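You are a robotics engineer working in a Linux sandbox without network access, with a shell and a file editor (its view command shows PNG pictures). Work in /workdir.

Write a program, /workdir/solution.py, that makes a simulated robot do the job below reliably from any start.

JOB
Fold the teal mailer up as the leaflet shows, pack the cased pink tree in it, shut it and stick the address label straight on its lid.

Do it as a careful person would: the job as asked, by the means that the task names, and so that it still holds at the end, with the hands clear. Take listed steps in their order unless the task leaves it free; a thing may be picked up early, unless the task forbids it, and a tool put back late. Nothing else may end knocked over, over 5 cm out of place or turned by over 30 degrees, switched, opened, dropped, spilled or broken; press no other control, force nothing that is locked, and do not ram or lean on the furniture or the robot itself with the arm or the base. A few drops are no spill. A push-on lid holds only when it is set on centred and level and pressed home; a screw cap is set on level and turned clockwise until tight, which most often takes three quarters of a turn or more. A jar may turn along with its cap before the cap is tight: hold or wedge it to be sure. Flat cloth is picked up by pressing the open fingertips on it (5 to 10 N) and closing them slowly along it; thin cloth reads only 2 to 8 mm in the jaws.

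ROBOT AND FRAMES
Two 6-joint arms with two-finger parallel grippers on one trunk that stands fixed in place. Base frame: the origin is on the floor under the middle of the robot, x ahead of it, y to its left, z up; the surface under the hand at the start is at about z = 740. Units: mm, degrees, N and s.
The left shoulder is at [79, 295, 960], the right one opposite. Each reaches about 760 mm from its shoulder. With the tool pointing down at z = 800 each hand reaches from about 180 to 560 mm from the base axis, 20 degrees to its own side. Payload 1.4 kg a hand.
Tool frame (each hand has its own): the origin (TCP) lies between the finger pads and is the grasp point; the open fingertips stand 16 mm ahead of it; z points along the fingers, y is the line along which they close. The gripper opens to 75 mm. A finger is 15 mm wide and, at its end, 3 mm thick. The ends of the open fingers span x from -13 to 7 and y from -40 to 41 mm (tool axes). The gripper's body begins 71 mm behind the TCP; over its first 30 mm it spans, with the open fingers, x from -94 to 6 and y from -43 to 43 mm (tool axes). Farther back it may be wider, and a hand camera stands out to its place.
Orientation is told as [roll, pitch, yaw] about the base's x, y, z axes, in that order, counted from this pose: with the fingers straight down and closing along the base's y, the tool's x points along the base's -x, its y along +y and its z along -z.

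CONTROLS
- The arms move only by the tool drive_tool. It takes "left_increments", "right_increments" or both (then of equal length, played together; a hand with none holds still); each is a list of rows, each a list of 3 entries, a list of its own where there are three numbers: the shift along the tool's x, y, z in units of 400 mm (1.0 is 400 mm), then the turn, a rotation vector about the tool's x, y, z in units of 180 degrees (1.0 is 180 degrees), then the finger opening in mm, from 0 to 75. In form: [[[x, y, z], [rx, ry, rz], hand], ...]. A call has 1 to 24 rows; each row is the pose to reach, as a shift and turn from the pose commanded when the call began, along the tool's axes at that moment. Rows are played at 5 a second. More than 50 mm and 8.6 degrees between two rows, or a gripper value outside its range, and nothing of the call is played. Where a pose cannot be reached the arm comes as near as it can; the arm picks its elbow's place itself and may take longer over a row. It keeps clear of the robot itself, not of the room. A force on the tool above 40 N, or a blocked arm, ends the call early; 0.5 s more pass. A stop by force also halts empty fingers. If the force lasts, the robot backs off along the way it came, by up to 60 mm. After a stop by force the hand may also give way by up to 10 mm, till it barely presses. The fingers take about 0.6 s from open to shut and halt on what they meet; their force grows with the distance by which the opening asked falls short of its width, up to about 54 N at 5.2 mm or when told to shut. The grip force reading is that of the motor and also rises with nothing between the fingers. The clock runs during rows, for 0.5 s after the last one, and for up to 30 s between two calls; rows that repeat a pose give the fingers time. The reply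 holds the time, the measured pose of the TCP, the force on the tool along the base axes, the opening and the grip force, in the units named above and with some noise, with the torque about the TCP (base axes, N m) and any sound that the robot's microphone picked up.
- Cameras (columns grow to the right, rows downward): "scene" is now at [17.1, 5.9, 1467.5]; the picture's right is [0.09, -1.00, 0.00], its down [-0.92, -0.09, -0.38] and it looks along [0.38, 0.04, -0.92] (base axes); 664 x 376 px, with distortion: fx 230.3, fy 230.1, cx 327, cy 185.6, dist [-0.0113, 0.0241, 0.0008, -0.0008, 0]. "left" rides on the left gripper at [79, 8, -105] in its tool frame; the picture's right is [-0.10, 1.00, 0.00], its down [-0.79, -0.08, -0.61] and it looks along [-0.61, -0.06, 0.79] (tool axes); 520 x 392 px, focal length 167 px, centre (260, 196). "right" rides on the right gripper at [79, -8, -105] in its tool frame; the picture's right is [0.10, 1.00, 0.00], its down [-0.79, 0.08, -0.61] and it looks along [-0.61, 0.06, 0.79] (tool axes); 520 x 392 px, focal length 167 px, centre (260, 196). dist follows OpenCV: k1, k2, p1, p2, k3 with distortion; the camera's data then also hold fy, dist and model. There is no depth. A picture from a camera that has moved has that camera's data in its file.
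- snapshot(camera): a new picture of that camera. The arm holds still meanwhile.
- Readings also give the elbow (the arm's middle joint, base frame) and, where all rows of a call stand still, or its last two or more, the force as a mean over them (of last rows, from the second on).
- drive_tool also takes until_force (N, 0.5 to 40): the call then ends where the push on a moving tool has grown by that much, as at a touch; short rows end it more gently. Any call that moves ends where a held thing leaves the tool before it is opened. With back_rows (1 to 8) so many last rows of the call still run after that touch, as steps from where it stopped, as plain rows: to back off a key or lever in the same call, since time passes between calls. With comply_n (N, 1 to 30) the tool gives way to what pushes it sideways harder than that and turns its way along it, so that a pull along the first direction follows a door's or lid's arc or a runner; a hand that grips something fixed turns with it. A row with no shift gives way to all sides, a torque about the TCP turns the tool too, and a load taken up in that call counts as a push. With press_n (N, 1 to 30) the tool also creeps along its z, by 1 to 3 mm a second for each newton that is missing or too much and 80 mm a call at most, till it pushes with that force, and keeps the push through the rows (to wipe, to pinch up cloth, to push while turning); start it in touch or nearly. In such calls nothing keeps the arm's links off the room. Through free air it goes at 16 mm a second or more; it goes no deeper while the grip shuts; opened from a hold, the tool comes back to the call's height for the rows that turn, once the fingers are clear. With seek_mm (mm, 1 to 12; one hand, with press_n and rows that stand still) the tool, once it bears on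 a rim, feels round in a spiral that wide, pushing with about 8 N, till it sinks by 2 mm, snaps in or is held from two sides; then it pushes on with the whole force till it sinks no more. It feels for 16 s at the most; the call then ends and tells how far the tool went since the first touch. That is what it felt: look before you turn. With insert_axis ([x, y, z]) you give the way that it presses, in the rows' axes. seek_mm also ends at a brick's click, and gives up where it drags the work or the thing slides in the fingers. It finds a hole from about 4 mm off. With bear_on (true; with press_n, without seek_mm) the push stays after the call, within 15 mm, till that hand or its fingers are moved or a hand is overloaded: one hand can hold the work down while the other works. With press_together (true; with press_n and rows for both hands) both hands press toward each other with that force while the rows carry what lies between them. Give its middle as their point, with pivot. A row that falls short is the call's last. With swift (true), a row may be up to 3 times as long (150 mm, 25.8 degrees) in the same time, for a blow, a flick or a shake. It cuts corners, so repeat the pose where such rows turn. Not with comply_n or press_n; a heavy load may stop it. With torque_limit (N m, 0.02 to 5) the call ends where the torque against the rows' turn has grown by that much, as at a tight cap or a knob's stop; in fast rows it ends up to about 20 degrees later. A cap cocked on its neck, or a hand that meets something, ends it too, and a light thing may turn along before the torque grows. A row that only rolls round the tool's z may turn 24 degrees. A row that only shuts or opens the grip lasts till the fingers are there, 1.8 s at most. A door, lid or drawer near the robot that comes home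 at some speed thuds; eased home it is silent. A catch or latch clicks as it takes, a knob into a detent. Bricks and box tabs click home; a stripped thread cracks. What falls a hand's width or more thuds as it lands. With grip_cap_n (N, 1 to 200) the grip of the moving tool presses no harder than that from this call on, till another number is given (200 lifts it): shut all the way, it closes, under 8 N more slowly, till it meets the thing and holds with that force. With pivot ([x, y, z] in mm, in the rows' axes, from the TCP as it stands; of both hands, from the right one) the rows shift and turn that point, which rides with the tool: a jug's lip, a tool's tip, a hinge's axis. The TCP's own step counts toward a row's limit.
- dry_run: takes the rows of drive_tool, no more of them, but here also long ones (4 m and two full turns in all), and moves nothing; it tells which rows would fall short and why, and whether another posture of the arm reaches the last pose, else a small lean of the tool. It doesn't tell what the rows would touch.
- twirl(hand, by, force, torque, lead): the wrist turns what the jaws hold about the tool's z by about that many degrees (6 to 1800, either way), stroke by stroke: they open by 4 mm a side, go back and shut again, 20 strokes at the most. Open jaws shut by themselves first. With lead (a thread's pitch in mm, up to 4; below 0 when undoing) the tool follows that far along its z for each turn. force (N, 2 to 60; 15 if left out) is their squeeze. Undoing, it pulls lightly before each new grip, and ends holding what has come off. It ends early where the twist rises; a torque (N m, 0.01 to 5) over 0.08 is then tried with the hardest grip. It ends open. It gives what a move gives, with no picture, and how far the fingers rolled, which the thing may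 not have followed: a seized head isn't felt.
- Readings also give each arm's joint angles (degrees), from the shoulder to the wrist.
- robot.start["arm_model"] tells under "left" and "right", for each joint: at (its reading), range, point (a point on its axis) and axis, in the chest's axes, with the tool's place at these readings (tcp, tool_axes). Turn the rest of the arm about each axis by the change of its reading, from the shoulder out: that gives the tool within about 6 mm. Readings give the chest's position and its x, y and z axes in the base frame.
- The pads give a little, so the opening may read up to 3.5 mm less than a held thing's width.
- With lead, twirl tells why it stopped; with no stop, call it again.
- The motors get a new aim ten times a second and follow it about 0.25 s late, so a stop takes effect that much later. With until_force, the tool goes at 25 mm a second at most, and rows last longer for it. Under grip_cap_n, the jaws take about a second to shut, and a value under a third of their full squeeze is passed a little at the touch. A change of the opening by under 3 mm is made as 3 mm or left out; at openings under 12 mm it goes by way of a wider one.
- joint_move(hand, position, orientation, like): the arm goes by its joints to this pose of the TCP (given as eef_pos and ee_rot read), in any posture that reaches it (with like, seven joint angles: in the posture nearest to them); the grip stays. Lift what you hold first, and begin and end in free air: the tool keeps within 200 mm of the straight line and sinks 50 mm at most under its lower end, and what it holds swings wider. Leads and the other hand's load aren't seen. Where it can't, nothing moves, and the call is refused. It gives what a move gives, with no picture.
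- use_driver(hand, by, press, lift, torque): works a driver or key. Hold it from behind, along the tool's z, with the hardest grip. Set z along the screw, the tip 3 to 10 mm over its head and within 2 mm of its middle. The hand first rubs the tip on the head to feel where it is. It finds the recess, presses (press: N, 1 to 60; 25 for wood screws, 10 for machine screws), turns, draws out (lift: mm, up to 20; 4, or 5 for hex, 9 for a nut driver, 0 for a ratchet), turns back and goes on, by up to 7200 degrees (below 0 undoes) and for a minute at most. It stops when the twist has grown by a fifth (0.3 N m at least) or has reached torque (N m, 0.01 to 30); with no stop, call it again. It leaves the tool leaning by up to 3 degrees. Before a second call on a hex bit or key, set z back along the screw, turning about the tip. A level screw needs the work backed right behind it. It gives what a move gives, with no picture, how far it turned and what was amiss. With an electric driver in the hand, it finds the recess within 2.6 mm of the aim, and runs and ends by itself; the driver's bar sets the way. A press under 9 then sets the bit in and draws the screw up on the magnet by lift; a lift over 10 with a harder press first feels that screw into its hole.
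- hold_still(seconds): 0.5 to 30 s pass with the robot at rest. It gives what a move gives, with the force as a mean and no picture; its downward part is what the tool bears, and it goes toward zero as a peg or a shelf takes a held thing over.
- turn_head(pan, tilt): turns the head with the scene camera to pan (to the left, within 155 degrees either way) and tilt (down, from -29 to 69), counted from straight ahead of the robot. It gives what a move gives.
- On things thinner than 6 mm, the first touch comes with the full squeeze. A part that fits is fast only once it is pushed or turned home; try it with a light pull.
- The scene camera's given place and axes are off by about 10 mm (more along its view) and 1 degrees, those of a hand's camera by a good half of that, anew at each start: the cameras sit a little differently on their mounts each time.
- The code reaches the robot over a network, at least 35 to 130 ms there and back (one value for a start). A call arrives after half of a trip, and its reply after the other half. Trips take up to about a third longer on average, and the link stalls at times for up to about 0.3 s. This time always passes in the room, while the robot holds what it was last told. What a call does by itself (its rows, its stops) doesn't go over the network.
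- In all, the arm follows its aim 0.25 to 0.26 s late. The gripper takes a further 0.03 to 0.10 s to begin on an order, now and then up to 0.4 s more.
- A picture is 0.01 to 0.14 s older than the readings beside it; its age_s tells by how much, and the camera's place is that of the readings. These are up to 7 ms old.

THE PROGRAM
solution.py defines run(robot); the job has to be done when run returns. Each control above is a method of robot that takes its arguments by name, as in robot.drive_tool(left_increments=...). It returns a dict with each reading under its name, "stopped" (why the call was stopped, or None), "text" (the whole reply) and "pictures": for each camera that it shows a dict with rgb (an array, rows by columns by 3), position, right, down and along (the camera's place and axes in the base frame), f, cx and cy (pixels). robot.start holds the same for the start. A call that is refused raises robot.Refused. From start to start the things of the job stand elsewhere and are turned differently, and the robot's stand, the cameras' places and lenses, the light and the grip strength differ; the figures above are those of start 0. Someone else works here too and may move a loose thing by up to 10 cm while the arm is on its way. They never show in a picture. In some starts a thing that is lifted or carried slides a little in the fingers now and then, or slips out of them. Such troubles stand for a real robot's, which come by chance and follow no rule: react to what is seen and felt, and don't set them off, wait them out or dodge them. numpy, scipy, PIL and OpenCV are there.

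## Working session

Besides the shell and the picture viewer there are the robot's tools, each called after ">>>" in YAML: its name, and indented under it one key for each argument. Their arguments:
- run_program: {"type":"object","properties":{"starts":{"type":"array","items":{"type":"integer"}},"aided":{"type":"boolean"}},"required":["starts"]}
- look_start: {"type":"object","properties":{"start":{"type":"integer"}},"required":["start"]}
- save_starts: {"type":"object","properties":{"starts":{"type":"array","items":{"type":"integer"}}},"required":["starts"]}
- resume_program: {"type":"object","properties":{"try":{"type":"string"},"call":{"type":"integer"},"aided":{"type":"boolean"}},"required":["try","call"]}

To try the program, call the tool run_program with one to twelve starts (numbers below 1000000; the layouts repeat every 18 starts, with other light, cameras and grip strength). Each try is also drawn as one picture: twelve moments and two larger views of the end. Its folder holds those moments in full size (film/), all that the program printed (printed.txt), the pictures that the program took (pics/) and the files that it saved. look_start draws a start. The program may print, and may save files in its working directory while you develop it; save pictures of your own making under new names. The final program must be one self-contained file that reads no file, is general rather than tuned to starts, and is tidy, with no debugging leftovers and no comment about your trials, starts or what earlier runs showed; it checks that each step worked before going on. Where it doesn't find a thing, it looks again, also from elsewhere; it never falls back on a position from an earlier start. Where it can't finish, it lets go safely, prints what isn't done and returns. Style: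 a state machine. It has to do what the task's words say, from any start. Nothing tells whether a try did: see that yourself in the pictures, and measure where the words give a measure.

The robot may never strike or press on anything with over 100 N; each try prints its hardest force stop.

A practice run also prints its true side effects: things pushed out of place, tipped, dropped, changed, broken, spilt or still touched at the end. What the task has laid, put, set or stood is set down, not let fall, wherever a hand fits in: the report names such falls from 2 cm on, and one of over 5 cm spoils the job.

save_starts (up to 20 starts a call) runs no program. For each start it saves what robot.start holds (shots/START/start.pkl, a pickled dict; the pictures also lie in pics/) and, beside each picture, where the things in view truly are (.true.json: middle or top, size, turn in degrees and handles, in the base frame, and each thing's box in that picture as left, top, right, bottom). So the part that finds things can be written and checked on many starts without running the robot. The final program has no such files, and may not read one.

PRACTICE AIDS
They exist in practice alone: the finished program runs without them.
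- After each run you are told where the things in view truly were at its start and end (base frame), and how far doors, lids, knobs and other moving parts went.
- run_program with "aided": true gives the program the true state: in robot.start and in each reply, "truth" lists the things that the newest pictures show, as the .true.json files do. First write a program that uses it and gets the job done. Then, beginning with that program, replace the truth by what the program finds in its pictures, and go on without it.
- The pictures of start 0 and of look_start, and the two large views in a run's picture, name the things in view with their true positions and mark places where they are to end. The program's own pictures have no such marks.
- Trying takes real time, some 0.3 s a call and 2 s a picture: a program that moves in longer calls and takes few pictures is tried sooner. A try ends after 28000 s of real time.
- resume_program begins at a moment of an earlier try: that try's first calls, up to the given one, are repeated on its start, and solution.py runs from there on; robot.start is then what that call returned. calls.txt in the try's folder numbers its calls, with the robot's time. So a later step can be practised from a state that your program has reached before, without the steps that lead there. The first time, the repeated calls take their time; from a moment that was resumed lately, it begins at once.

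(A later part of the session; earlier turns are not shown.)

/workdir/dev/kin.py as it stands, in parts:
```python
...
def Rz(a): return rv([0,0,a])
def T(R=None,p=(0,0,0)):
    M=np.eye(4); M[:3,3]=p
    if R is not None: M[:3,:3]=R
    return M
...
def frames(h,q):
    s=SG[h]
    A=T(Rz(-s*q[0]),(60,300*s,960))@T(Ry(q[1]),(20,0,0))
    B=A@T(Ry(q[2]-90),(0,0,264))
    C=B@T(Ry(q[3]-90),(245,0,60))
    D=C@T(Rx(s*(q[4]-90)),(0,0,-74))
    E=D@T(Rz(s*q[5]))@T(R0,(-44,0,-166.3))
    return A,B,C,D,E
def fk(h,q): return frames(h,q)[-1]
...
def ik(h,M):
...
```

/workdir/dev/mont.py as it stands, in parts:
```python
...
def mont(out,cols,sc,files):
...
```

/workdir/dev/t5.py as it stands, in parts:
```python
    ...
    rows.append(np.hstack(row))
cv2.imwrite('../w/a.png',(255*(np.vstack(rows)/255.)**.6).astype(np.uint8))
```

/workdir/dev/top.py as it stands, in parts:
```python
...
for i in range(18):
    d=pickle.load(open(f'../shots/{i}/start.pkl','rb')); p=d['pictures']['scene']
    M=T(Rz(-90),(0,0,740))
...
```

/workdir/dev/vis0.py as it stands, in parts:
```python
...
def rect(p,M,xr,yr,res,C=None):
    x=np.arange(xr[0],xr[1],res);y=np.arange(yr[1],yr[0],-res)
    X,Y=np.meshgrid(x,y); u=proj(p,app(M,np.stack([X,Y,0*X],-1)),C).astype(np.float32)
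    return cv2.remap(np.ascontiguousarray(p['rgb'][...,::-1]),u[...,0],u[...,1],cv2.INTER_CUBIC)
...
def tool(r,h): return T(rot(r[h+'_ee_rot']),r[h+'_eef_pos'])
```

View /workdir/start0/pics/000_scene.png

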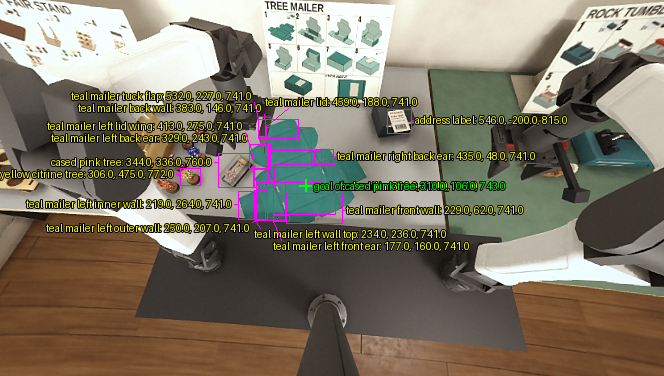

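```bash
cd /workdir; ls w shots shots/0 shots/0/pics runs/024_start8 runs/002_start14 runs/002_start14/pics | head -150; cat dev/exp_calib.py; cat dev/t7.py; cat dev/t9.py; cat dev/show.sh; cat dev/mont.py
```

```text
runs/002_start14:
pics

runs/002_start14/pics:
000_left.json
000_left.png
000_right.json
000_right.png
000_scene.json
000_scene.png

runs/024_start8:
calls.txt
film
film.png
log.pkl
pics
printed.txt
solution.py

shots:
0
1
10
11
12
13
14
15
16
17
2
3
4
5
6
7
8
9

shots/0:
pics
start.pkl

shots/0/pics:
000_left.json
000_left.png
000_left.true.json
000_right.json
000_right.png
000_right.true.json
000_scene.json
000_scene.png
000_scene.true.json

w:
a.png
b.png
cal.pkl
scenes0.png
scenes1.png
scenes2.png
z0.png
import sys; sys.path.insert(0,'/workdir/dev')
from lib0 import *
from model import *
from vis0 import proj
def run(robot):
    b=Bot(robot); W=Wtruth(robot.start['truth']); rng=np.random.default_rng(int(W[0,3]))
    park={h:P([250,420*SG[h],1020],[0,0,0]) for h in SG}
    for h in SG: b.jm(h,park[h])
    b.snap('scene')
    pts=np.vstack([app(W,prism(v[3],0,0)) for v in PAN.values()])
    for h in SG:
        p=robot.start['pictures'][h]; Cm=inv(T(rot(robot.start[h+'_ee_rot']),robot.start[h+'_eef_pos']))@T(np.c_[p['right'],p['down'],p['along']],p['position'])
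        b.jm(h,P([420,250*SG[h],1020],[0,-45,0]))
        for g in (75,40,0,75):
            b.go(**{h:b.cmd[h]},gaps={h:g},hold=3); b.snap(h)
        n=0
        while n<20:
            M=HP(np.eye(4),[rng.uniform(250,520),W[1,3]+rng.uniform(-130,130),rng.uniform(830,900) if n<14 else 830],-45*SG[h]+rng.uniform(-110,110),rng.uniform(-45,25),rng.uniform(-35,35))
            if n>=14: M=T(None,(0,0,-85))@M
            if margin(h,M)<10 or selfd(h,M,75)[0]<12: continue
            u=proj(p,pts,M@Cm); ok=(u[:,0]>0)&(u[:,0]<520)&(u[:,1]>0)&(u[:,1]<190)
            if ok.mean()<(.5 if n<14 else .3): continue
            if n>=14:
                if np.abs(app(inv(W)@M,TIP)[:2]).max()>80 or low(hand(h,M,0)[6:])[0]<25: continue
                U=T(None,(0,0,90))@M
                V=push(h,M,[0,0,-22])
                if margin(h,U)<5 or margin(h,V)<5 or selfd(h,V)[0]<8 or selfd(h,U,75)[0]<8 or selfd(h,lerp(U,M,.5),75)[0]<8: continue
                b.jm(h,U); b.go(**{h:T(None,(0,0,10))@M},gaps={h:0},hold=2); b.snap(h)
                M=T(None,(0,0,-3))@M
                for f in (6,20): b.go(**{h:push(h,M,[0,0,-f])},hold=3); b.snap(h)
                b.go(**{h:U})
            else:
                b.jm(h,M); b.call('hold_still',seconds=.5); b.snap(h)
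            n+=1
        b.jm(h,park[h])
    b.save()
from see import *
from vis0 import shots,tool
from scipy.optimize import least_squares
import pickle
np.set_printoptions(precision=2,suppress=True,linewidth=200)
out=pickle.load(open('../w/cal.pkl','rb'))
def se(d): return T(rv(d[3:6]),d[:3])
ZK=np.array([16,12,5,-2,-10,-20,-32,-44,-53.]); T0=np.array([1.7,2.4,3.6,5,8,13,19,22,23]); ZS=np.array([14,8,0,-10,-20,-32.]); X0=np.array([-6,-12,-19,-29,-38,-50.])
def curves(sh,g):
    g=g*(1+sh[17]/100); t=sh[:9]; xs=sh[9:15]; zb=sh[15]; P=[];N=[]
    for s in (1,-1):
        for z in np.arange(14,-50,-2.): P.append((6+sh[16]*(16-z)/70,s*(g/2+np.interp(-z,-ZK,t)),z)); N.append(((0,s,0),(0,s*(np.interp(-z+.5,-ZK,t)-np.interp(-z-.5,-ZK,t)),-1)))
        for i in range(6): P.append((6,s*(g/2+t[0]*.5),16)); N.append(((0,0,1),(0,1,0)))
        if g>60:
            for z in np.arange(10,-30,-2.): P.append((np.interp(-z,-ZS,xs),s*g/2,z)); N.append(((-1,0,0),(-1,0,-1)))
            for x in np.arange(3,-16,-2.): P.append((x+sh[16],s*(g/2+t[-1]),zb)); N.append(((0,0,-1),(1,0,0)))
    return np.array(P),np.array(N,float)
def find(p,C,P,N,R):
    g=p['rgb'].astype(np.float32).mean(2); u=proj(p,P,C); t=proj(p,P+N[:,1]*.1,C)-u; n=np.c_[t[:,1],-t[:,0]]/np.linalg.norm(t,axis=1,keepdims=True)
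    n*=np.sign(((proj(p,P+N[:,0]*.1,C)-u)*n).sum(1))[:,None]
    s=np.arange(-R-2,R+2.1,.5); q=(u[:,None]+n[:,None]*s[:,None]).astype(np.float32); v=cv2.remap(g,q[...,0],q[...,1],cv2.INTER_LINEAR)
    d=v[:,4:]+v[:,3:-1]-v[:,1:-3]-v[:,:-4]; i=d.argmax(1).clip(1,d.shape[1]-2); a=np.arange(len(u)); l,m,r=d[a,i-1],d[a,i],d[a,i+1]
    return u+n*(s[i+2]+(.25*(l-r)/np.minimum(l-2*m+r,-1e-6)).clip(-1,1))[:,None],n,(m>40)
D=[];mt=np.array([[4.1,4.6,-8.9,0,0,0],[2.4,3,12,0,0,0],[3.1,-.2,-2.7,0,0,0],[3,1.9,-2.6,0,0,0]]); keys=[(run,h) for run in ('024_start8','024_start10') for h in SG]
for j,(run,h) in enumerate(keys):
    for n,c,p,r,tr in [s for s in shots(run) if s[1]==h][:3]: D.append((j,p,r[h+'_finger_gap'],inv(tool(r,h))@cam(p)))
x=np.r_[mt.ravel(),T0,X0,-55,0,0,-5,0]
TO=[(j,o[6]['C'],o[1]) for j,(run,h) in enumerate(keys) for i,o in enumerate([o for o in out if o[0]==run and o[2]==h][-18:]) if i%3==1]
def touch(x):
    o=[]
    for j,C,n in TO:
        M=C@inv(D[3*j][3]@se(x[6*j:6*j+6])); a,r=x[42:44]
        o.append(app(M,[[xx,y,16-r] for xx in (6-r,a+r) for y in (-1.5,1.5)])[:,2].min()-r-2.4)
    return np.array(o)
for R in (16,12,8,5,3,2,2):
    E=[find(p,Mn@se(x[6*j:6*j+6]),*curves(x[24:],g),R) for j,p,g,Mn in D]
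    def res(x): return np.r_[np.concatenate([((proj(p,curves(x[24:],g)[0],Mn@se(x[6*j:6*j+6]))-q)*n).sum(1)[ok] for (j,p,g,Mn),(q,n,ok) in zip(D,E)]),(x[:24].reshape(4,6)[:,3:]/.4).ravel(),touch(x)*.4,(x[24:]-np.r_[T0,X0,-55,0,0,-5,0])/8]
    s=least_squares(res,x,loss='cauchy',f_scale=max(.3,R/8),max_nfev=12); x=s.x
r=res(x); print('res',np.percentile(abs(r),[50,80,95])); print(x[:24].reshape(4,6),x[24:33],x[33:])

for (j,C,n),e in zip(TO,touch(x)):
    M=C@inv(D[3*j][3]); print(j,M[2,:2].round(1),round(e,1),end=' | ')
from see import *
from vis0 import shots,tool
from scipy.optimize import least_squares
import pickle
np.set_printoptions(precision=2,suppress=True,linewidth=200)
out=pickle.load(open('../w/cal.pkl','rb'))
def se(d): return T(rv(d[3:6]),d[:3])
def grav(h,q):
    def U(q):
        A,B,C,D,E=frames(h,q); return 9.81e-3*(1.2*app(A,(0,0,140))[2]+1.0*app(B,(130,0,50))[2]+.45*app(C,(20,0,-50))[2]+.4*app(D,(0,0,-30))[2]+.55*app(E,(-35,0,-75))[2])
    return np.array([(U(q+d*.01)-U(q))/np.radians(.01) for d in np.eye(6)])
mt=np.array([[4.37,2.3,-8.07,-0.01,0.77,0.17],[1.95,1.19,13.48,-0.04,0.59,-0.44],[1.49,1.06,-1.52,0.17,0.03,-0.03],[2.66,-0.37,-2.2,-0.98,0.32,-0.59]])
keys=[(run,h) for run in ('024_start8','024_start10') for h in SG]; D=[]
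for j,(run,h) in enumerate(keys):
    O=[o for o in out if o[0]==run and o[2]==h]
    for i,(_,n,c,p,r,W,f) in list(enumerate(O))[3:]:
        if f['frac']<.7: continue
        M=tool(r,h); q=ik(h,M); k=i-(len(O)-18); F=np.array(r.get(h+'_mean force',r[h+'_ft_force']))*(k>=0 and k%3>0)
        tq=np.array(r[h+'_wrist_torque'])*(k>=0 and k%3>0); J=jac(h,q)
        D.append((j,h,q,inv(M)@cam(p)@se(mt[j]),W,f,np.linalg.cholesky(np.linalg.inv(f['S'][:6,:6]/4+np.diag([.3]*3+[.07]*3)**2)).T,app(inv(W)@M,(0,0,-60))+f['x'][:3],grav(h,q),-J.T@np.r_[F,tq],j*7+(0 if k<0 else 1+k//3)))
def res(x,raw=0):
    o=[]; A=x[:72].reshape(4,18); fl=x[72:78]; bl=x[78:84]; E=x[84:168].reshape(-1,3); gs=x[168:174]
    for j,h,q,Mn,W,f,Lc,piv,g,l,ep in D:
        t=g*(1+gs)+l; dq=A[j,:6]-fl*t-bl*np.tanh(t/.15); b=A[j,12:18]
        C=inv(W@T(Rz(E[ep,2]),(*E[ep,:2],0)))@T(None,(60,300*SG[h],960))@se(b)@T(None,(-60,-300*SG[h],-960))@fk(h,q+dq)@Mn@se(A[j,6:12]); G=f['C']@inv(C)
        e=np.r_[app(G,piv)-piv,Rot.from_matrix(G[:3,:3]).as_rotvec(degrees=True)]; o.append(e if raw else Lc@e)
    return np.array(o) if raw else np.r_[np.concatenate(o),(A/np.array([2]*6+[.7,.7,.7,.3,.3,.2]+[2,2,2,.5,.5,.3])).ravel(),fl/.5,bl/1,(E/[.6,.6,.3]).ravel(),gs/.3]
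from scipy.sparse import lil_matrix
Sp=lil_matrix((len(res(np.zeros(174))),174))
for i,d in enumerate(D):
    for c in list(range(18*d[0],18*d[0]+18))+list(range(72,84))+list(range(84+3*d[-1],87+3*d[-1]))+list(range(168,174)): Sp[6*i:6*i+6,c]=1
for i in range(174): Sp[6*len(D)+i,i]=1
s=least_squares(res,np.zeros(174),loss='soft_l1',jac_sparsity=Sp,max_nfev=25); x=s.x; r=res(x,1)
print(s.cost,len(D),'med',np.median(abs(r),0)*1.48,'rms',r.std(0)); print(x[:72].reshape(4,18)); print('flex',x[72:78],'lash',x[78:84],'gs',x[168:])
#!/bin/bash
R=$(ls -d /workdir/runs/* | tail -1); cd $R/pics; python3 /workdir/dev/mont.py /workdir/w/a.png ${2:-3} ${3:-1} $(ls *.png | tail -$1)
import sys,cv2,numpy as np,glob,os
# usage: mont.py out cols scale files...
def mont(out,cols,sc,files):
    ims=[]
    for f in files:
        im=cv2.imread(f) if isinstance(f,str) else f
        im=cv2.resize(im,None,fx=sc,fy=sc,interpolation=cv2.INTER_CUBIC if sc>1 else cv2.INTER_AREA)
        if isinstance(f,str): cv2.putText(im,os.path.basename(f)[:-4],(3,14),0,0.5,(0,255,255),1)
        ims.append(im)
    H=max(i.shape[0] for i in ims);W=max(i.shape[1] for i in ims)
    rows=(len(ims)+cols-1)//cols
    o=np.zeros((rows*H,cols*W,3),np.uint8)
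    for k,i in enumerate(ims): o[k//cols*H:k//cols*H+i.shape[0],k%cols*W:k%cols*W+i.shape[1]]=i
    cv2.imwrite(out,o)
if __name__=='__main__': mont(sys.argv[1],int(sys.argv[2]),float(sys.argv[3]),sys.argv[4:])
```

```bash
cd /workdir; ls runs/003_start8/pics runs/004_start8/pics runs/024_start8/film pics| head -80; cat shots/0/pics/000_scene.true.json | head -c 6000
```

```text
pics:

runs/003_start8/pics:
000_left.json
000_left.png
000_right.json
000_right.png
000_scene.json
000_scene.png
005_left.json
005_left.png

runs/004_start8/pics:
000_left.json
000_left.png
000_right.json
000_right.png
000_scene.json
000_scene.png
002_scene.json
002_scene.png
005_left.json
005_left.png
009_left.json
009_left.png
012_left.json
012_left.png
016_left.json
016_left.png
019_right.json
019_right.png
023_right.json
023_right.png
026_right.json
026_right.png
030_left.json
030_left.png
033_right.json
033_right.png
034_left.json
034_left.png
035_scene.json
035_scene.png

runs/024_start8/film:
00_0s.png
01_13s.png
02_25s.png
03_43s.png
04_61s.png
05_74s.png
06_93s.png
07_105s.png
08_123s.png
09_146s.png
10_162s.png
11_185s.png
{"time_s": 0.0, "things": [{"name": "teal mailer", "centre": [306.0, 104.0, 741.0], "size": [176.0, 118.0, 3.0], "yaw": -61.0, "tilt": 0, "foot_top_z": [740.0, 743.0], "box": [273, 164, 335, 214]}, {"name": "cased pink tree", "centre": [344.0, 336.0, 760.0], "size": [100.0, 52.0, 41.0], "yaw": 153.0, "tilt": 0, "foot_top_z": [740.0, 781.0], "box": [218, 153, 253, 187]}, {"name": "teal mailer inside", "top": [310.0, 106.0, 743.0], "size": [132.0, 91.0], "yaw": -61.0}, {"name": "address label", "centre": [546.0, -200.0, 815.0], "size": [56.0, 86.0, 0.0], "yaw": -76.0, "tilt": 0, "foot_top_z": [814.0, 816.0], "box": [387, 109, 411, 133]}, {"name": "teal mailer left back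 ear", "centre": [329.0, 243.0, 741.0], "handles": [[315.0, 260.0, 741.0]], "moves": "turns", "axis": [0.88, 0.48, 0.0], "pivot": [343.0, 221.0, 741.0], "now": 0.0, "shut_open": [90.0, 0.0], "box": [254, 169, 274, 187]}, {"name": "teal mailer left outer wall", "centre": [250.0, 207.0, 741.0], "moves": "turns", "axis": [0.88, 0.48, 0.0], "pivot": [264.0, 182.0, 741.0], "now": -0.0, "shut_open": [90.0, 0.0], "box": [256, 182, 285, 220]}, {"name": "teal mailer left wall top", "centre": [234.0, 236.0, 741.0], "moves": "turns", "axis": [0.88, 0.48, 0.0], "pivot": [236.0, 233.0, 741.0], "now": 0.0, "shut_open": [90.0, 0.0], "box": [254, 190, 267, 219]}, {"name": "teal mailer left lid wing", "centre": [413.0, 275.0, 741.0], "handles": [[415.0, 298.0, 741.0]], "moves": "turns", "axis": [0.88, 0.48, 0.0], "pivot": [421.0, 255.0, 741.0], "now": 0.0, "shut_open": [90.0, 0.0], "box": [249, 144, 270, 168]}, {"name": "teal mailer back wall", "centre": [383.0, 146.0, 741.0], "moves": "turns", "axis": [0.48, -0.88, 0.0], "pivot": [358.0, 132.0, 741.0], "now": -0.0, "shut_open": [90.0, 0.0], "box": [268, 150, 321, 182]}, {"name": "teal mailer left inner wall", "centre": [219.0, 264.0, 741.0], "handles": [[209.0, 282.0, 741.0]], "moves": "turns", "axis": [0.88, 0.48, 0.0], "pivot": [233.0, 238.0, 741.0], "now": 0.0, "shut_open": [90.0, 0.0], "box": [238, 191, 265, 219]}, {"name": "teal mailer lid", "centre": [459.0, 188.0, 741.0], "moves": "turns", "axis": [0.48, -0.88, 0.0], "pivot": [409.0, 160.0, 741.0], "now": -0.0, "shut_open": [90.0, 0.0], "box": [265, 127, 311, 167]}, {"name": "teal mailer left front ear", "centre": [177.0, 160.0, 741.0], "handles": [[170.0, 180.0, 741.0]], "moves": "turns", "axis": [0.88, 0.48, 0.0], "pivot": [187.0, 136.0, 741.0], "now": -0.0, "shut_open": [90.0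, 0.0], "box": [273, 215, 289, 221]}, {"name": "teal mailer front wall", "centre": [229.0, 62.0, 741.0], "moves": "turns", "axis": [-0.48, 0.88, 0.0], "pivot": [254.0, 76.0, 741.0], "now": 0.0, "shut_open": [90.0, 0.0], "box": [286, 193, 342, 223]}, {"name": "teal mailer tuck flap", "centre": [532.0, 227.0, 741.0], "handles": [[547.0, 236.0, 741.0]], "moves": "turns", "axis": [0.48, -0.88, 0.0], "pivot": [509.0, 215.0, 741.0], "now": -0.0, "shut_open": [90.0, 0.0], "box": [258, 119, 298, 138]}, {"name": "teal mailer right back ear", "centre": [435.0, 48.0, 741.0], "handles": [[442.0, 28.0, 741.0]], "moves": "turns", "axis": [-0.88, -0.48, 0.0], "pivot": [425.0, 72.0, 741.0], "now": 0.0, "shut_open": [90.0, 0.0], "box": [314, 149, 333, 163]}, {"name": "yellow citrine tree", "centre": [306.0, 475.0, 772.0], "size": [42.0, 42.0, 63.0], "yaw": -90.0, "tilt": 0, "foot_top_z": [740.0, 803.0], "box": [180, 168, 200, 185]}]}
```

View /workdir/runs/021_start8/film.png

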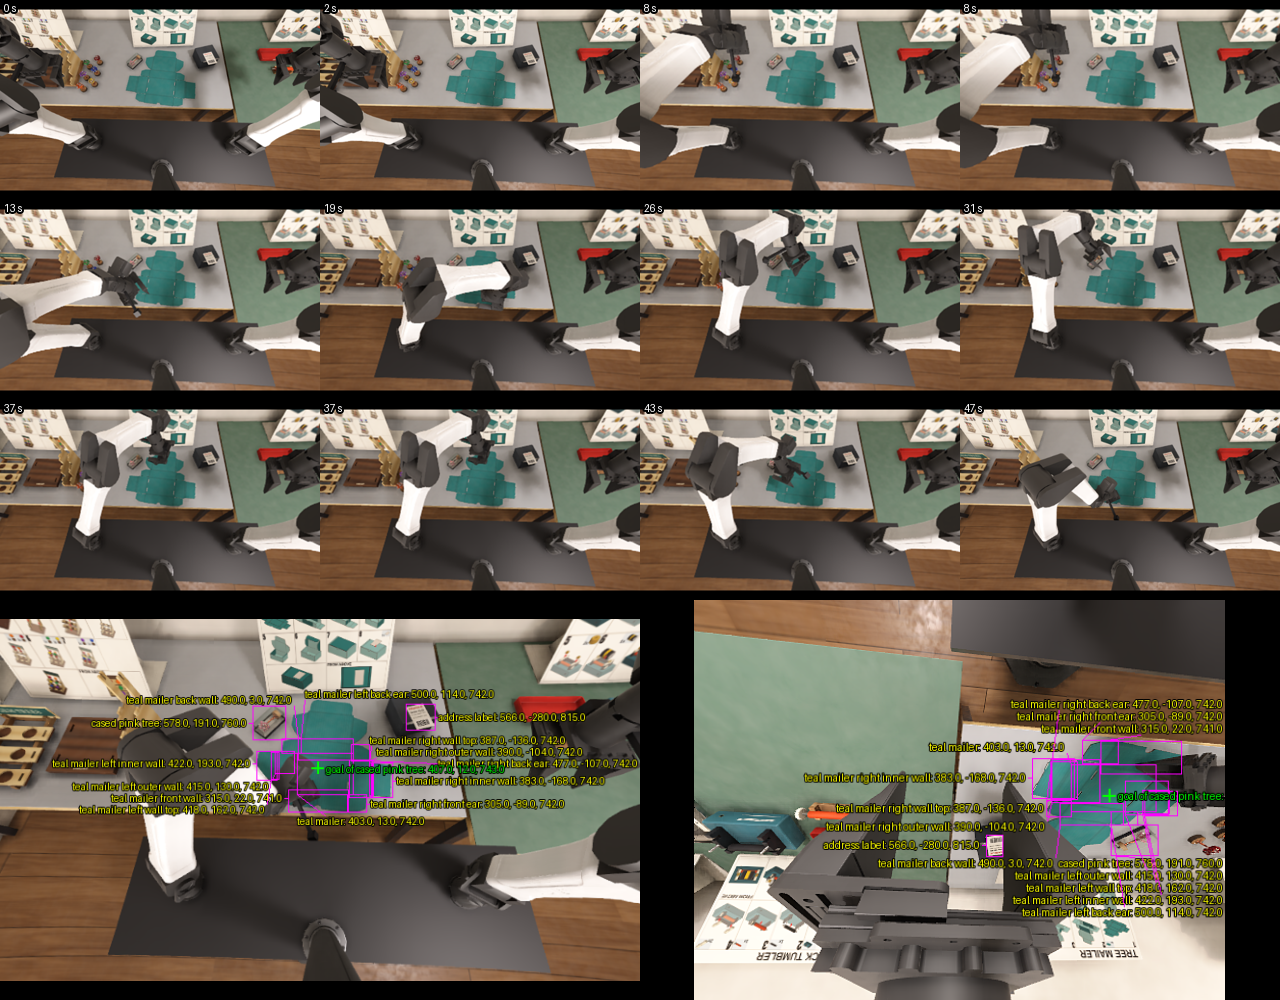

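```bash
cd /workdir/runs/004_start8/pics; python3 /workdir/dev/mont.py /workdir/w/a.png 3 1.2 005_left.png 009_left.png 012_left.png 016_left.png 019_right.png 023_right.png 026_right.png 030_left.png 033_right.png
```

```text
(no output)
```

View /workdir/w/a.png

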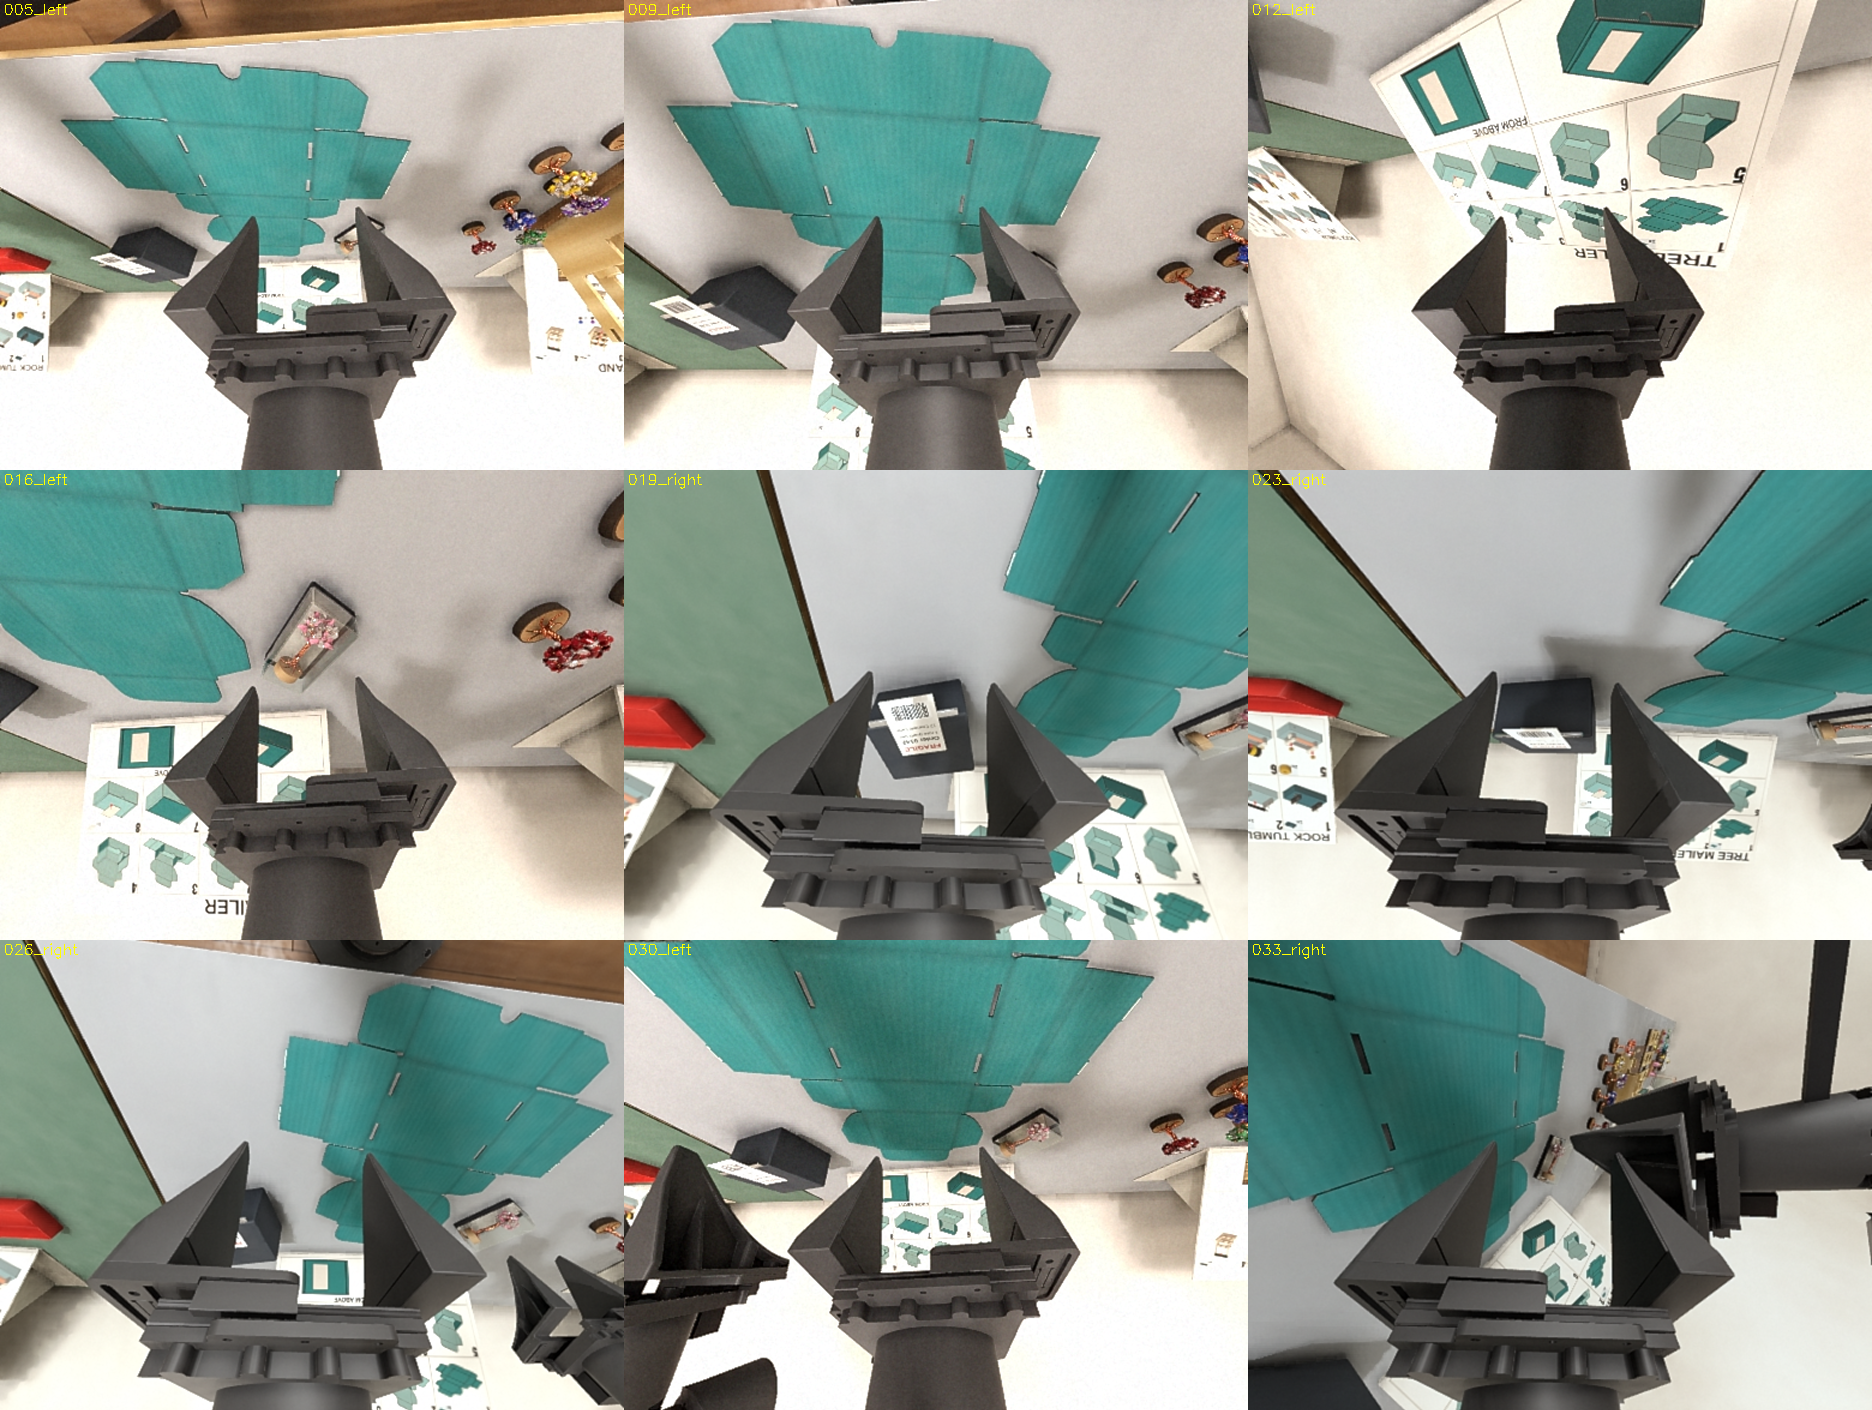

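```bash
cd /workdir; cat > dev/t11.py <<'E'
import json,glob,pickle,numpy as np,cv2
from vis0 import *
ims=[]
for i in range(18):
    D={}
    for f in glob.glob(f'../shots/{i}/pics/*.true.json'):
        for t in json.load(open(f))['things']:
            if not t['name'].startswith('teal mailer '): D[t['name']]=t
    print(i,'; '.join(f"{n.replace('teal ','').replace('cased pink ','').replace('address ','')[:9]} {t['centre'][0]:.0f},{t['centre'][1]:.0f},y{t['yaw']:.0f}"+(f" h{t['size'][2]:.0f}" if n not in('teal mailer','cased pink tree','address label') else '') for n,t in sorted(D.items())))
    p=pickle.load(open(f'../shots/{i}/start.pkl','rb'))['pictures']['scene']
    im=rect(p,T(Rz(-90),(0,0,740)),(-550,550),(100,800),2.8)
    cv2.putText(im,str(i),(3,18),0,.7,(0,255,255),2)
    for y in range(-500,501,100):
        for x in range(200,801,100): cv2.circle(im,(int((550-y)/2.8),int((800-x)/2.8)),1 if y else 2,(0,0,255),-1)
    ims.append(im)
from mont import mont
mont('../w/a.png',4,1,ims)
E
cd dev; python3 t11.py
```

```text
0 label 546,-200,y-76; tree 344,336,y153; mailer 306,104,y-61; yellow ci 306,475,y-90 h63
1 label 351,-277,y-95; blue soda 436,425,y-90 h63; tree 381,323,y133; label fee 391,-281,y-95 h75; mailer 480,21,y-140; yellow ci 356,425,y-90 h63
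2 label 575,-251,y-101; blue soda 486,475,y-90 h63; tree 390,389,y6; orange ca 371,535,y-90 h63; purple am 451,535,y-90 h63; red garne 571,475,y-90 h63; mailer 439,99,y-147; yellow ci 406,475,y-90 h63
3 label 443,-250,y-97; tree 506,261,y-71; orange ca 271,485,y-90 h63; purple am 351,485,y-90 h63; stepped s 383,551,y-90 h209; mailer 270,54,y-103; yellow ci 306,425,y-90 h63
4 label 396,-253,y-78; blue soda 386,425,y-90 h63; tree 266,305,y-13; mailer 387,115,y-139; yellow ci 306,425,y-90 h63
5 label 573,-325,y-76; blue soda 436,375,y-90 h63; tree 573,179,y-118; green ave 486,435,y-90 h63; orange ca 321,435,y-90 h63; purple am 401,435,y-90 h63; red garne 521,375,y-90 h63; slotted b 434,525,y-90 h20; stepped s 433,549,y-90 h209; mailer 355,7,y-108; walnut st 433,700,y-90 h18; yellow ci 356,375,y-90 h63
6 label 593,-402,y-106; blue soda 536,325,y-90 h63; tree 443,235,y163; green ave 586,385,y-90 h63; orange ca 421,385,y-90 h63; purple am 501,385,y-90 h63; red garne 621,325,y-90 h63; slotted b 534,475,y-90 h20; stepped s 533,451,y-90 h209; mailer 447,-77,y-94; walnut st 533,650,y-90 h18; yellow ci 456,325,y-90 h63
7 label 310,-298,y-86; blue soda 386,425,y-90 h63; tree 419,338,y178; mailer 450,137,y168; yellow ci 306,425,y-90 h63
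8 label 566,-280,y-73; blue soda 486,425,y-90 h63; tree 578,191,y142; green ave 536,485,y-90 h63; new rolle 531,-750,y-90 h29; orange ca 371,485,y-90 h63; purple am 451,485,y-90 h63; red garne 571,425,y-90 h63; roller cr 531,-745,y-90 h25; slotted b 484,575,y-90 h20; stepped s 483,599,y-90 h209; mailer 401,14,y-96; yellow ci 406,425,y-90 h63
9 label 460,-307,y-102; tree 478,314,y134; mailer 308,-2,y-71
10 label 425,-353,y-96; blue soda 386,375,y-90 h63; tree 461,225,y-138; green ave 436,435,y-90 h63; label fee 465,-358,y-96 h75; orange ca 271,435,y-90 h63; purple am 351,435,y-90 h63; red garne 471,375,y-90 h63; slotted b 384,525,y-90 h20; stepped s 383,549,y-90 h209; mailer 387,-41,y-67; walnut st 383,700,y-90 h18; yellow ci 306,375,y-90 h63
11 label 625,-283,y-104; blue soda 536,425,y-90 h63; tree 680,275,y71; green ave 586,485,y-90 h63; new rolle 581,-750,y-90 h29; orange ca 421,485,y-90 h63; purple am 501,485,y-90 h63; red garne 621,425,y-90 h63; roller cr 581,-745,y-90 h25; slotted b 534,575,y-90 h20; stepped s 533,599,y-90 h209; mailer 420,-34,y-88; walnut st 533,750,y-90 h18; yellow ci 456,425,y-90 h63
12 label 383,-198,y-103; tree 374,405,y-164; mailer 362,139,y-105
13 label 397,-340,y-90; tree 364,259,y-135; mailer 325,-19,y-81
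14 label 602,-275,y-126; blue soda 486,375,y-90 h63; tree 442,285,y-33; mailer 479,-22,y97; yellow ci 406,375,y-90 h63
15 label 389,-267,y-94; tree 451,269,y-39; mailer 241,85,y-104
16 label 489,-280,y-86; tree 251,308,y-95; mailer 423,-4,y34
17 label 480,-263,y-91; tree 347,313,y89; new rolle 431,-700,y-90 h29; roller cr 431,-695,y-90 h25; mailer 374,12,y119
```

View /workdir/w/a.png

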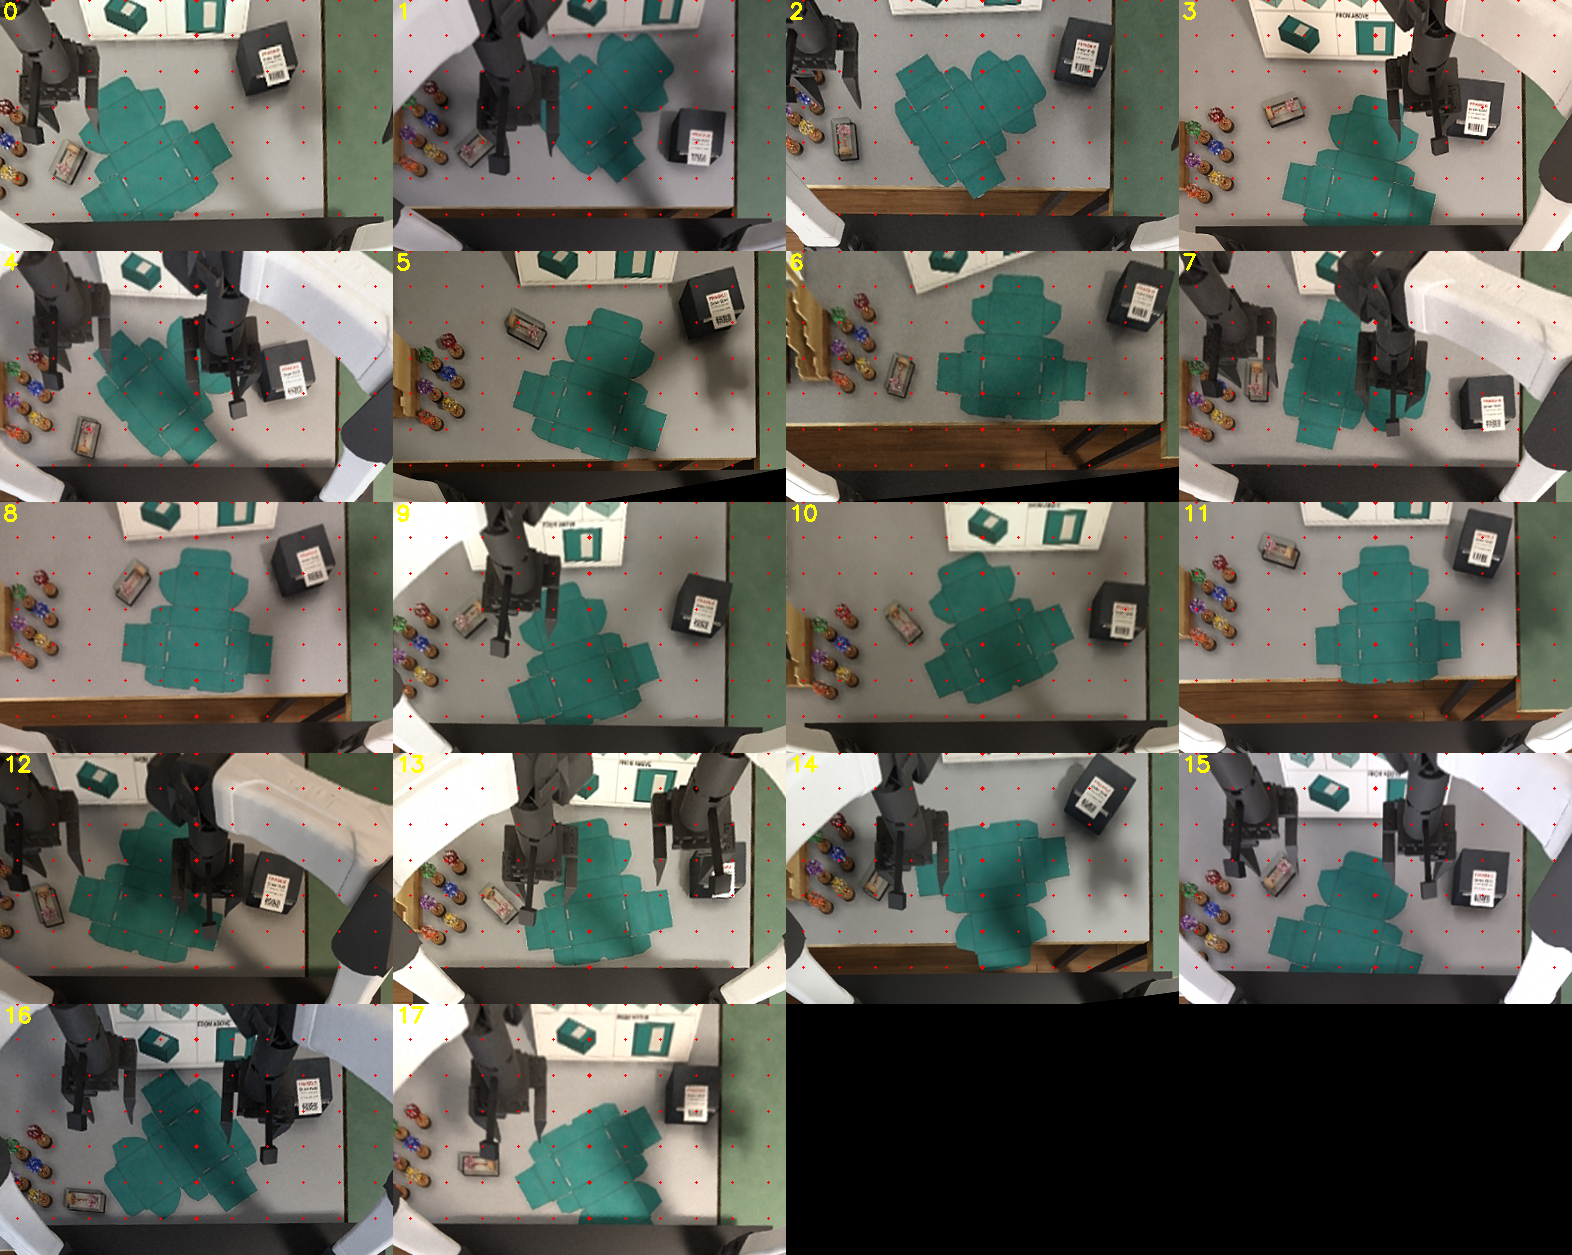

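```bash
mkdir -p /workdir/src; cd /workdir/src
cat > a_geom.py <<'E'
import numpy as np
from scipy.spatial.transform import Rotation

# ---------------------------------------------------------------------------
# Poses: 4 x 4 matrices in mm and degrees; every function takes stacks of them
# ---------------------------------------------------------------------------

TABLE = 740.0
DOWN = np.diag([-1.0, 1.0, -1.0, 1.0])


def vec(*parts):
    return np.stack(np.broadcast_arrays(*parts), -1).astype(float)


def norm(v):
    return np.linalg.norm(v, axis=-1)


def unit(v):
    return v / np.maximum(norm(v), 1e-9)[..., None]


def sind(a):
    return np.sin(np.radians(a))


def cosd(a):
    return np.cos(np.radians(a))


def atand(y, x):
    return np.degrees(np.arctan2(y, x))


def wrap(a, period=360):
    return (a + period / 2) % period - period / 2


def shift(*p):
    p = np.asarray(p[0], float) if len(p) == 1 else vec(*p)
    M = np.tile(np.eye(4), p.shape[:-1] + (1, 1))
    M[..., :3, 3] = p
    return M


def spin(*v):
    """Turn by a rotation vector."""
    v = np.asarray(v[0], float) if len(v) == 1 else vec(*v)
    M = shift(0 * v)
    R = Rotation.from_rotvec(np.radians(v).reshape(-1, 3)).as_matrix()
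    M[..., :3, :3] = R.reshape(v.shape + (3,))
    return M


def rotvec(M):
    v = Rotation.from_matrix(M[..., :3, :3].reshape(-1, 3, 3)).as_rotvec(degrees=True)
    return v.reshape(M.shape[:-2] + (3,))


def nudge(d, about=(0, 0, 0)):
    """Shift by d[:3] and turn by d[3:6] about a point."""
    return shift(d[..., :3] + about) @ spin(d[..., 3:6]) @ shift(-np.asarray(about, float))


def inv(M):
    return np.linalg.inv(M)


def apply(M, p):
    return np.einsum('...ij,...j->...i', M[..., :3, :3], np.asarray(p, float)) + M[..., :3, 3]


def carry(M, points):
    """Every point by every pose."""
    return points @ np.swapaxes(M[..., :3, :3], -1, -2) + M[..., None, :3, 3]


def blend(A, B, t):
    t = np.asarray(t, float)[..., None]
    return shift(t * (B[:3, 3] - A[:3, 3])) @ A @ spin(t * rotvec(inv(A) @ B))


def on_table(x, y, yaw):
    return shift(x, y, TABLE) @ spin(0, 0, yaw)


def spot(M):
    """x, y and yaw of a pose."""
    return vec(M[..., 0, 3], M[..., 1, 3], atand(M[..., 1, 0], M[..., 0, 0]))


# ---------------------------------------------------------------------------
# The arms
# ---------------------------------------------------------------------------

SIDE = {'left': 1, 'right': -1}
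HAND = {1: 'left', -1: 'right'}
OTHER = {'left': 'right', 'right': 'left'}
Q_MIN = np.array([-148, -88, 2, -88, 2, -118.0])
Q_MAX = np.array([173, 118, 175, 88, 178, 118.0])
STIFFNESS = np.array([75, 70, 80, 22, 17, 12.0])        # N m / rad of the motors
FLEX = np.array([0, 0.05, 0.06, 0.15, 0.3, 0.1])        # degrees / N m behind the encoders
FRICTION = np.array([0.08, 0.25, 0.18, 0.1, 0.12, 0.1])  # degrees that a joint trails
MASSES = [(1.2, (0, 0, 140)), (1.0, (130, 0, 50)), (0.45, (20, 0, -50)), (0.4, (0, 0, -30)),
          (0.55, (-35, 0, -75))]
UPPER_ARM, FOREARM, FOREARM_RISE = 264.0, np.hypot(245, 60), atand(60, 245)
WRIST_CENTRE = np.array([-44, 0, -166.3])


def shoulder(hand):
    return np.array([60, 300 * SIDE[hand], 960.0])


def links(hand, q):
    """Frames of the upper arm, the forearm, the two wrist links and the tool."""
    s, q = SIDE[hand], np.moveaxis(q, -1, 0)
    upper = shift(shoulder(hand)) @ spin(0, 0, -s * q[0]) @ spin(0, q[1], 0) @ shift(20, 0, 0)
    fore = upper @ shift(0, 0, UPPER_ARM) @ spin(0, q[2] - 90, 0)
    wrist = fore @ shift(245, 0, 60) @ spin(0, q[3] - 90, 0)
    yoke = wrist @ shift(0, 0, -74) @ spin(s * (q[4] - 90), 0, 0)
    return upper, fore, wrist, yoke, yoke @ spin(0, 0, s * q[5]) @ DOWN @ shift(-WRIST_CENTRE)
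E
cd ../dev; python3 - <<'E'
import sys; sys.path.insert(0,'../src')
import kin, a_geom as g, numpy as np
q=np.array([13,20,80,60,100,30.])
np.set_printoptions(precision=2,suppress=True)
for a,b in zip(kin.frames('left',q),g.links('left',q)): print(a[:3,3],b[:3,3],abs(a-b).max())
print(kin.ik('left',kin.fk('left',q)))
import pickle
d=pickle.load(open('../shots/0/start.pkl','rb')); print(d['arm_model']['left']); print(d['text'][:1500])
E
```

```text
[ 79.49 295.5  960.  ] [ 78.31 295.77 953.16] 6.8404028665133865
[ 167.47  275.19 1208.08] [ 166.29  275.46 1201.24] 6.840402866513159
[ 412.71  218.57 1224.62] [ 411.54  218.84 1217.78] 6.840402866513159
[ 437.37  212.88 1155.09] [ 436.2   213.15 1148.25] 6.840402866513159
[459.96 215.06 984.57] [458.78 215.34 977.73] 6.840402866513159
[ 13.  20.  80.  60. 100.  30.]
{'at': [13.47, 9.94, 0.0, 99.32, 70.62, 89.85, 13.6], 'range': [[-148.0, 173.0], [-88.0, 118.0], [0.0, 0.0], [2.0, 175.0], [-88.0, 88.0], [2.0, 178.0], [-118.0, 118.0]], 'point': [[60.0, 300.0, -40.9], [79.4, 295.3, 0.0], [79.4, 295.3, 0.0], [123.8, 284.7, 260.0], [367.9, 226.2, 235.9], [406.5, 217.0, 162.0], [368.1, 226.1, 126.6]], 'axis': [[0.0, 0.0, -1.0], [0.2329, 0.9725, 0.0], [0.0, 0.0, 0.0], [0.2329, 0.9725, 0.0], [0.2329, 0.9725, 0.0], [0.9725, -0.2329, 0.0021], [-0.0014, 0.003, 1.0]], 'slides': [False, False, False, False, False, False, False], 'tcp': [324.3, 225.6, -4.5], 'tool_axes': [[-1.0, -0.0023, -0.0014], [-0.0023, 1.0, -0.003], [0.0014, -0.003, -1.0]]}
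time_s: 0.0
left_eef_pos: [324.3, 225.7, 955.5]
left_ee_rot: [-0.2, -0.1, 0.1]
left_ft_force: [-0.7, -0.7, 0.6]
left_wrist_torque: [0.01, -0.01, -0.02]
left_finger_gap: 75.0
left_grasp_force: 0.0
left_joint angles: [13.5, 9.9, 0.0, 99.3, 70.6, 89.9, 13.6]
left_elbow: [124.0, 284.9, 1220.2]
right_eef_pos: [294.9, -410.3, 953.6]
right_ee_rot: [-0.8, -0.1, -0.1]
right_ft_force: [-0.2, 0.4, 0.1]
right_wrist_torque: [0.01, 0.0, 0.02]
right_finger_gap: 75.0
right_grasp_force: 0.0
right_joint angles: [-21.2, 6.0, 0.0, 104.2, 69.3, 90.7, -21.0]
right_elbow: [105.0, -317.0, 1222.9]
chest position: [-0.0, -0.0, 960.1]
chest axes: [[1.0, 0.0, 0.0], [0.0, 1.0, 0.0], [0.0, 0.0, 1.0]]
head pan, tilt: [5.4, 67.5]
```

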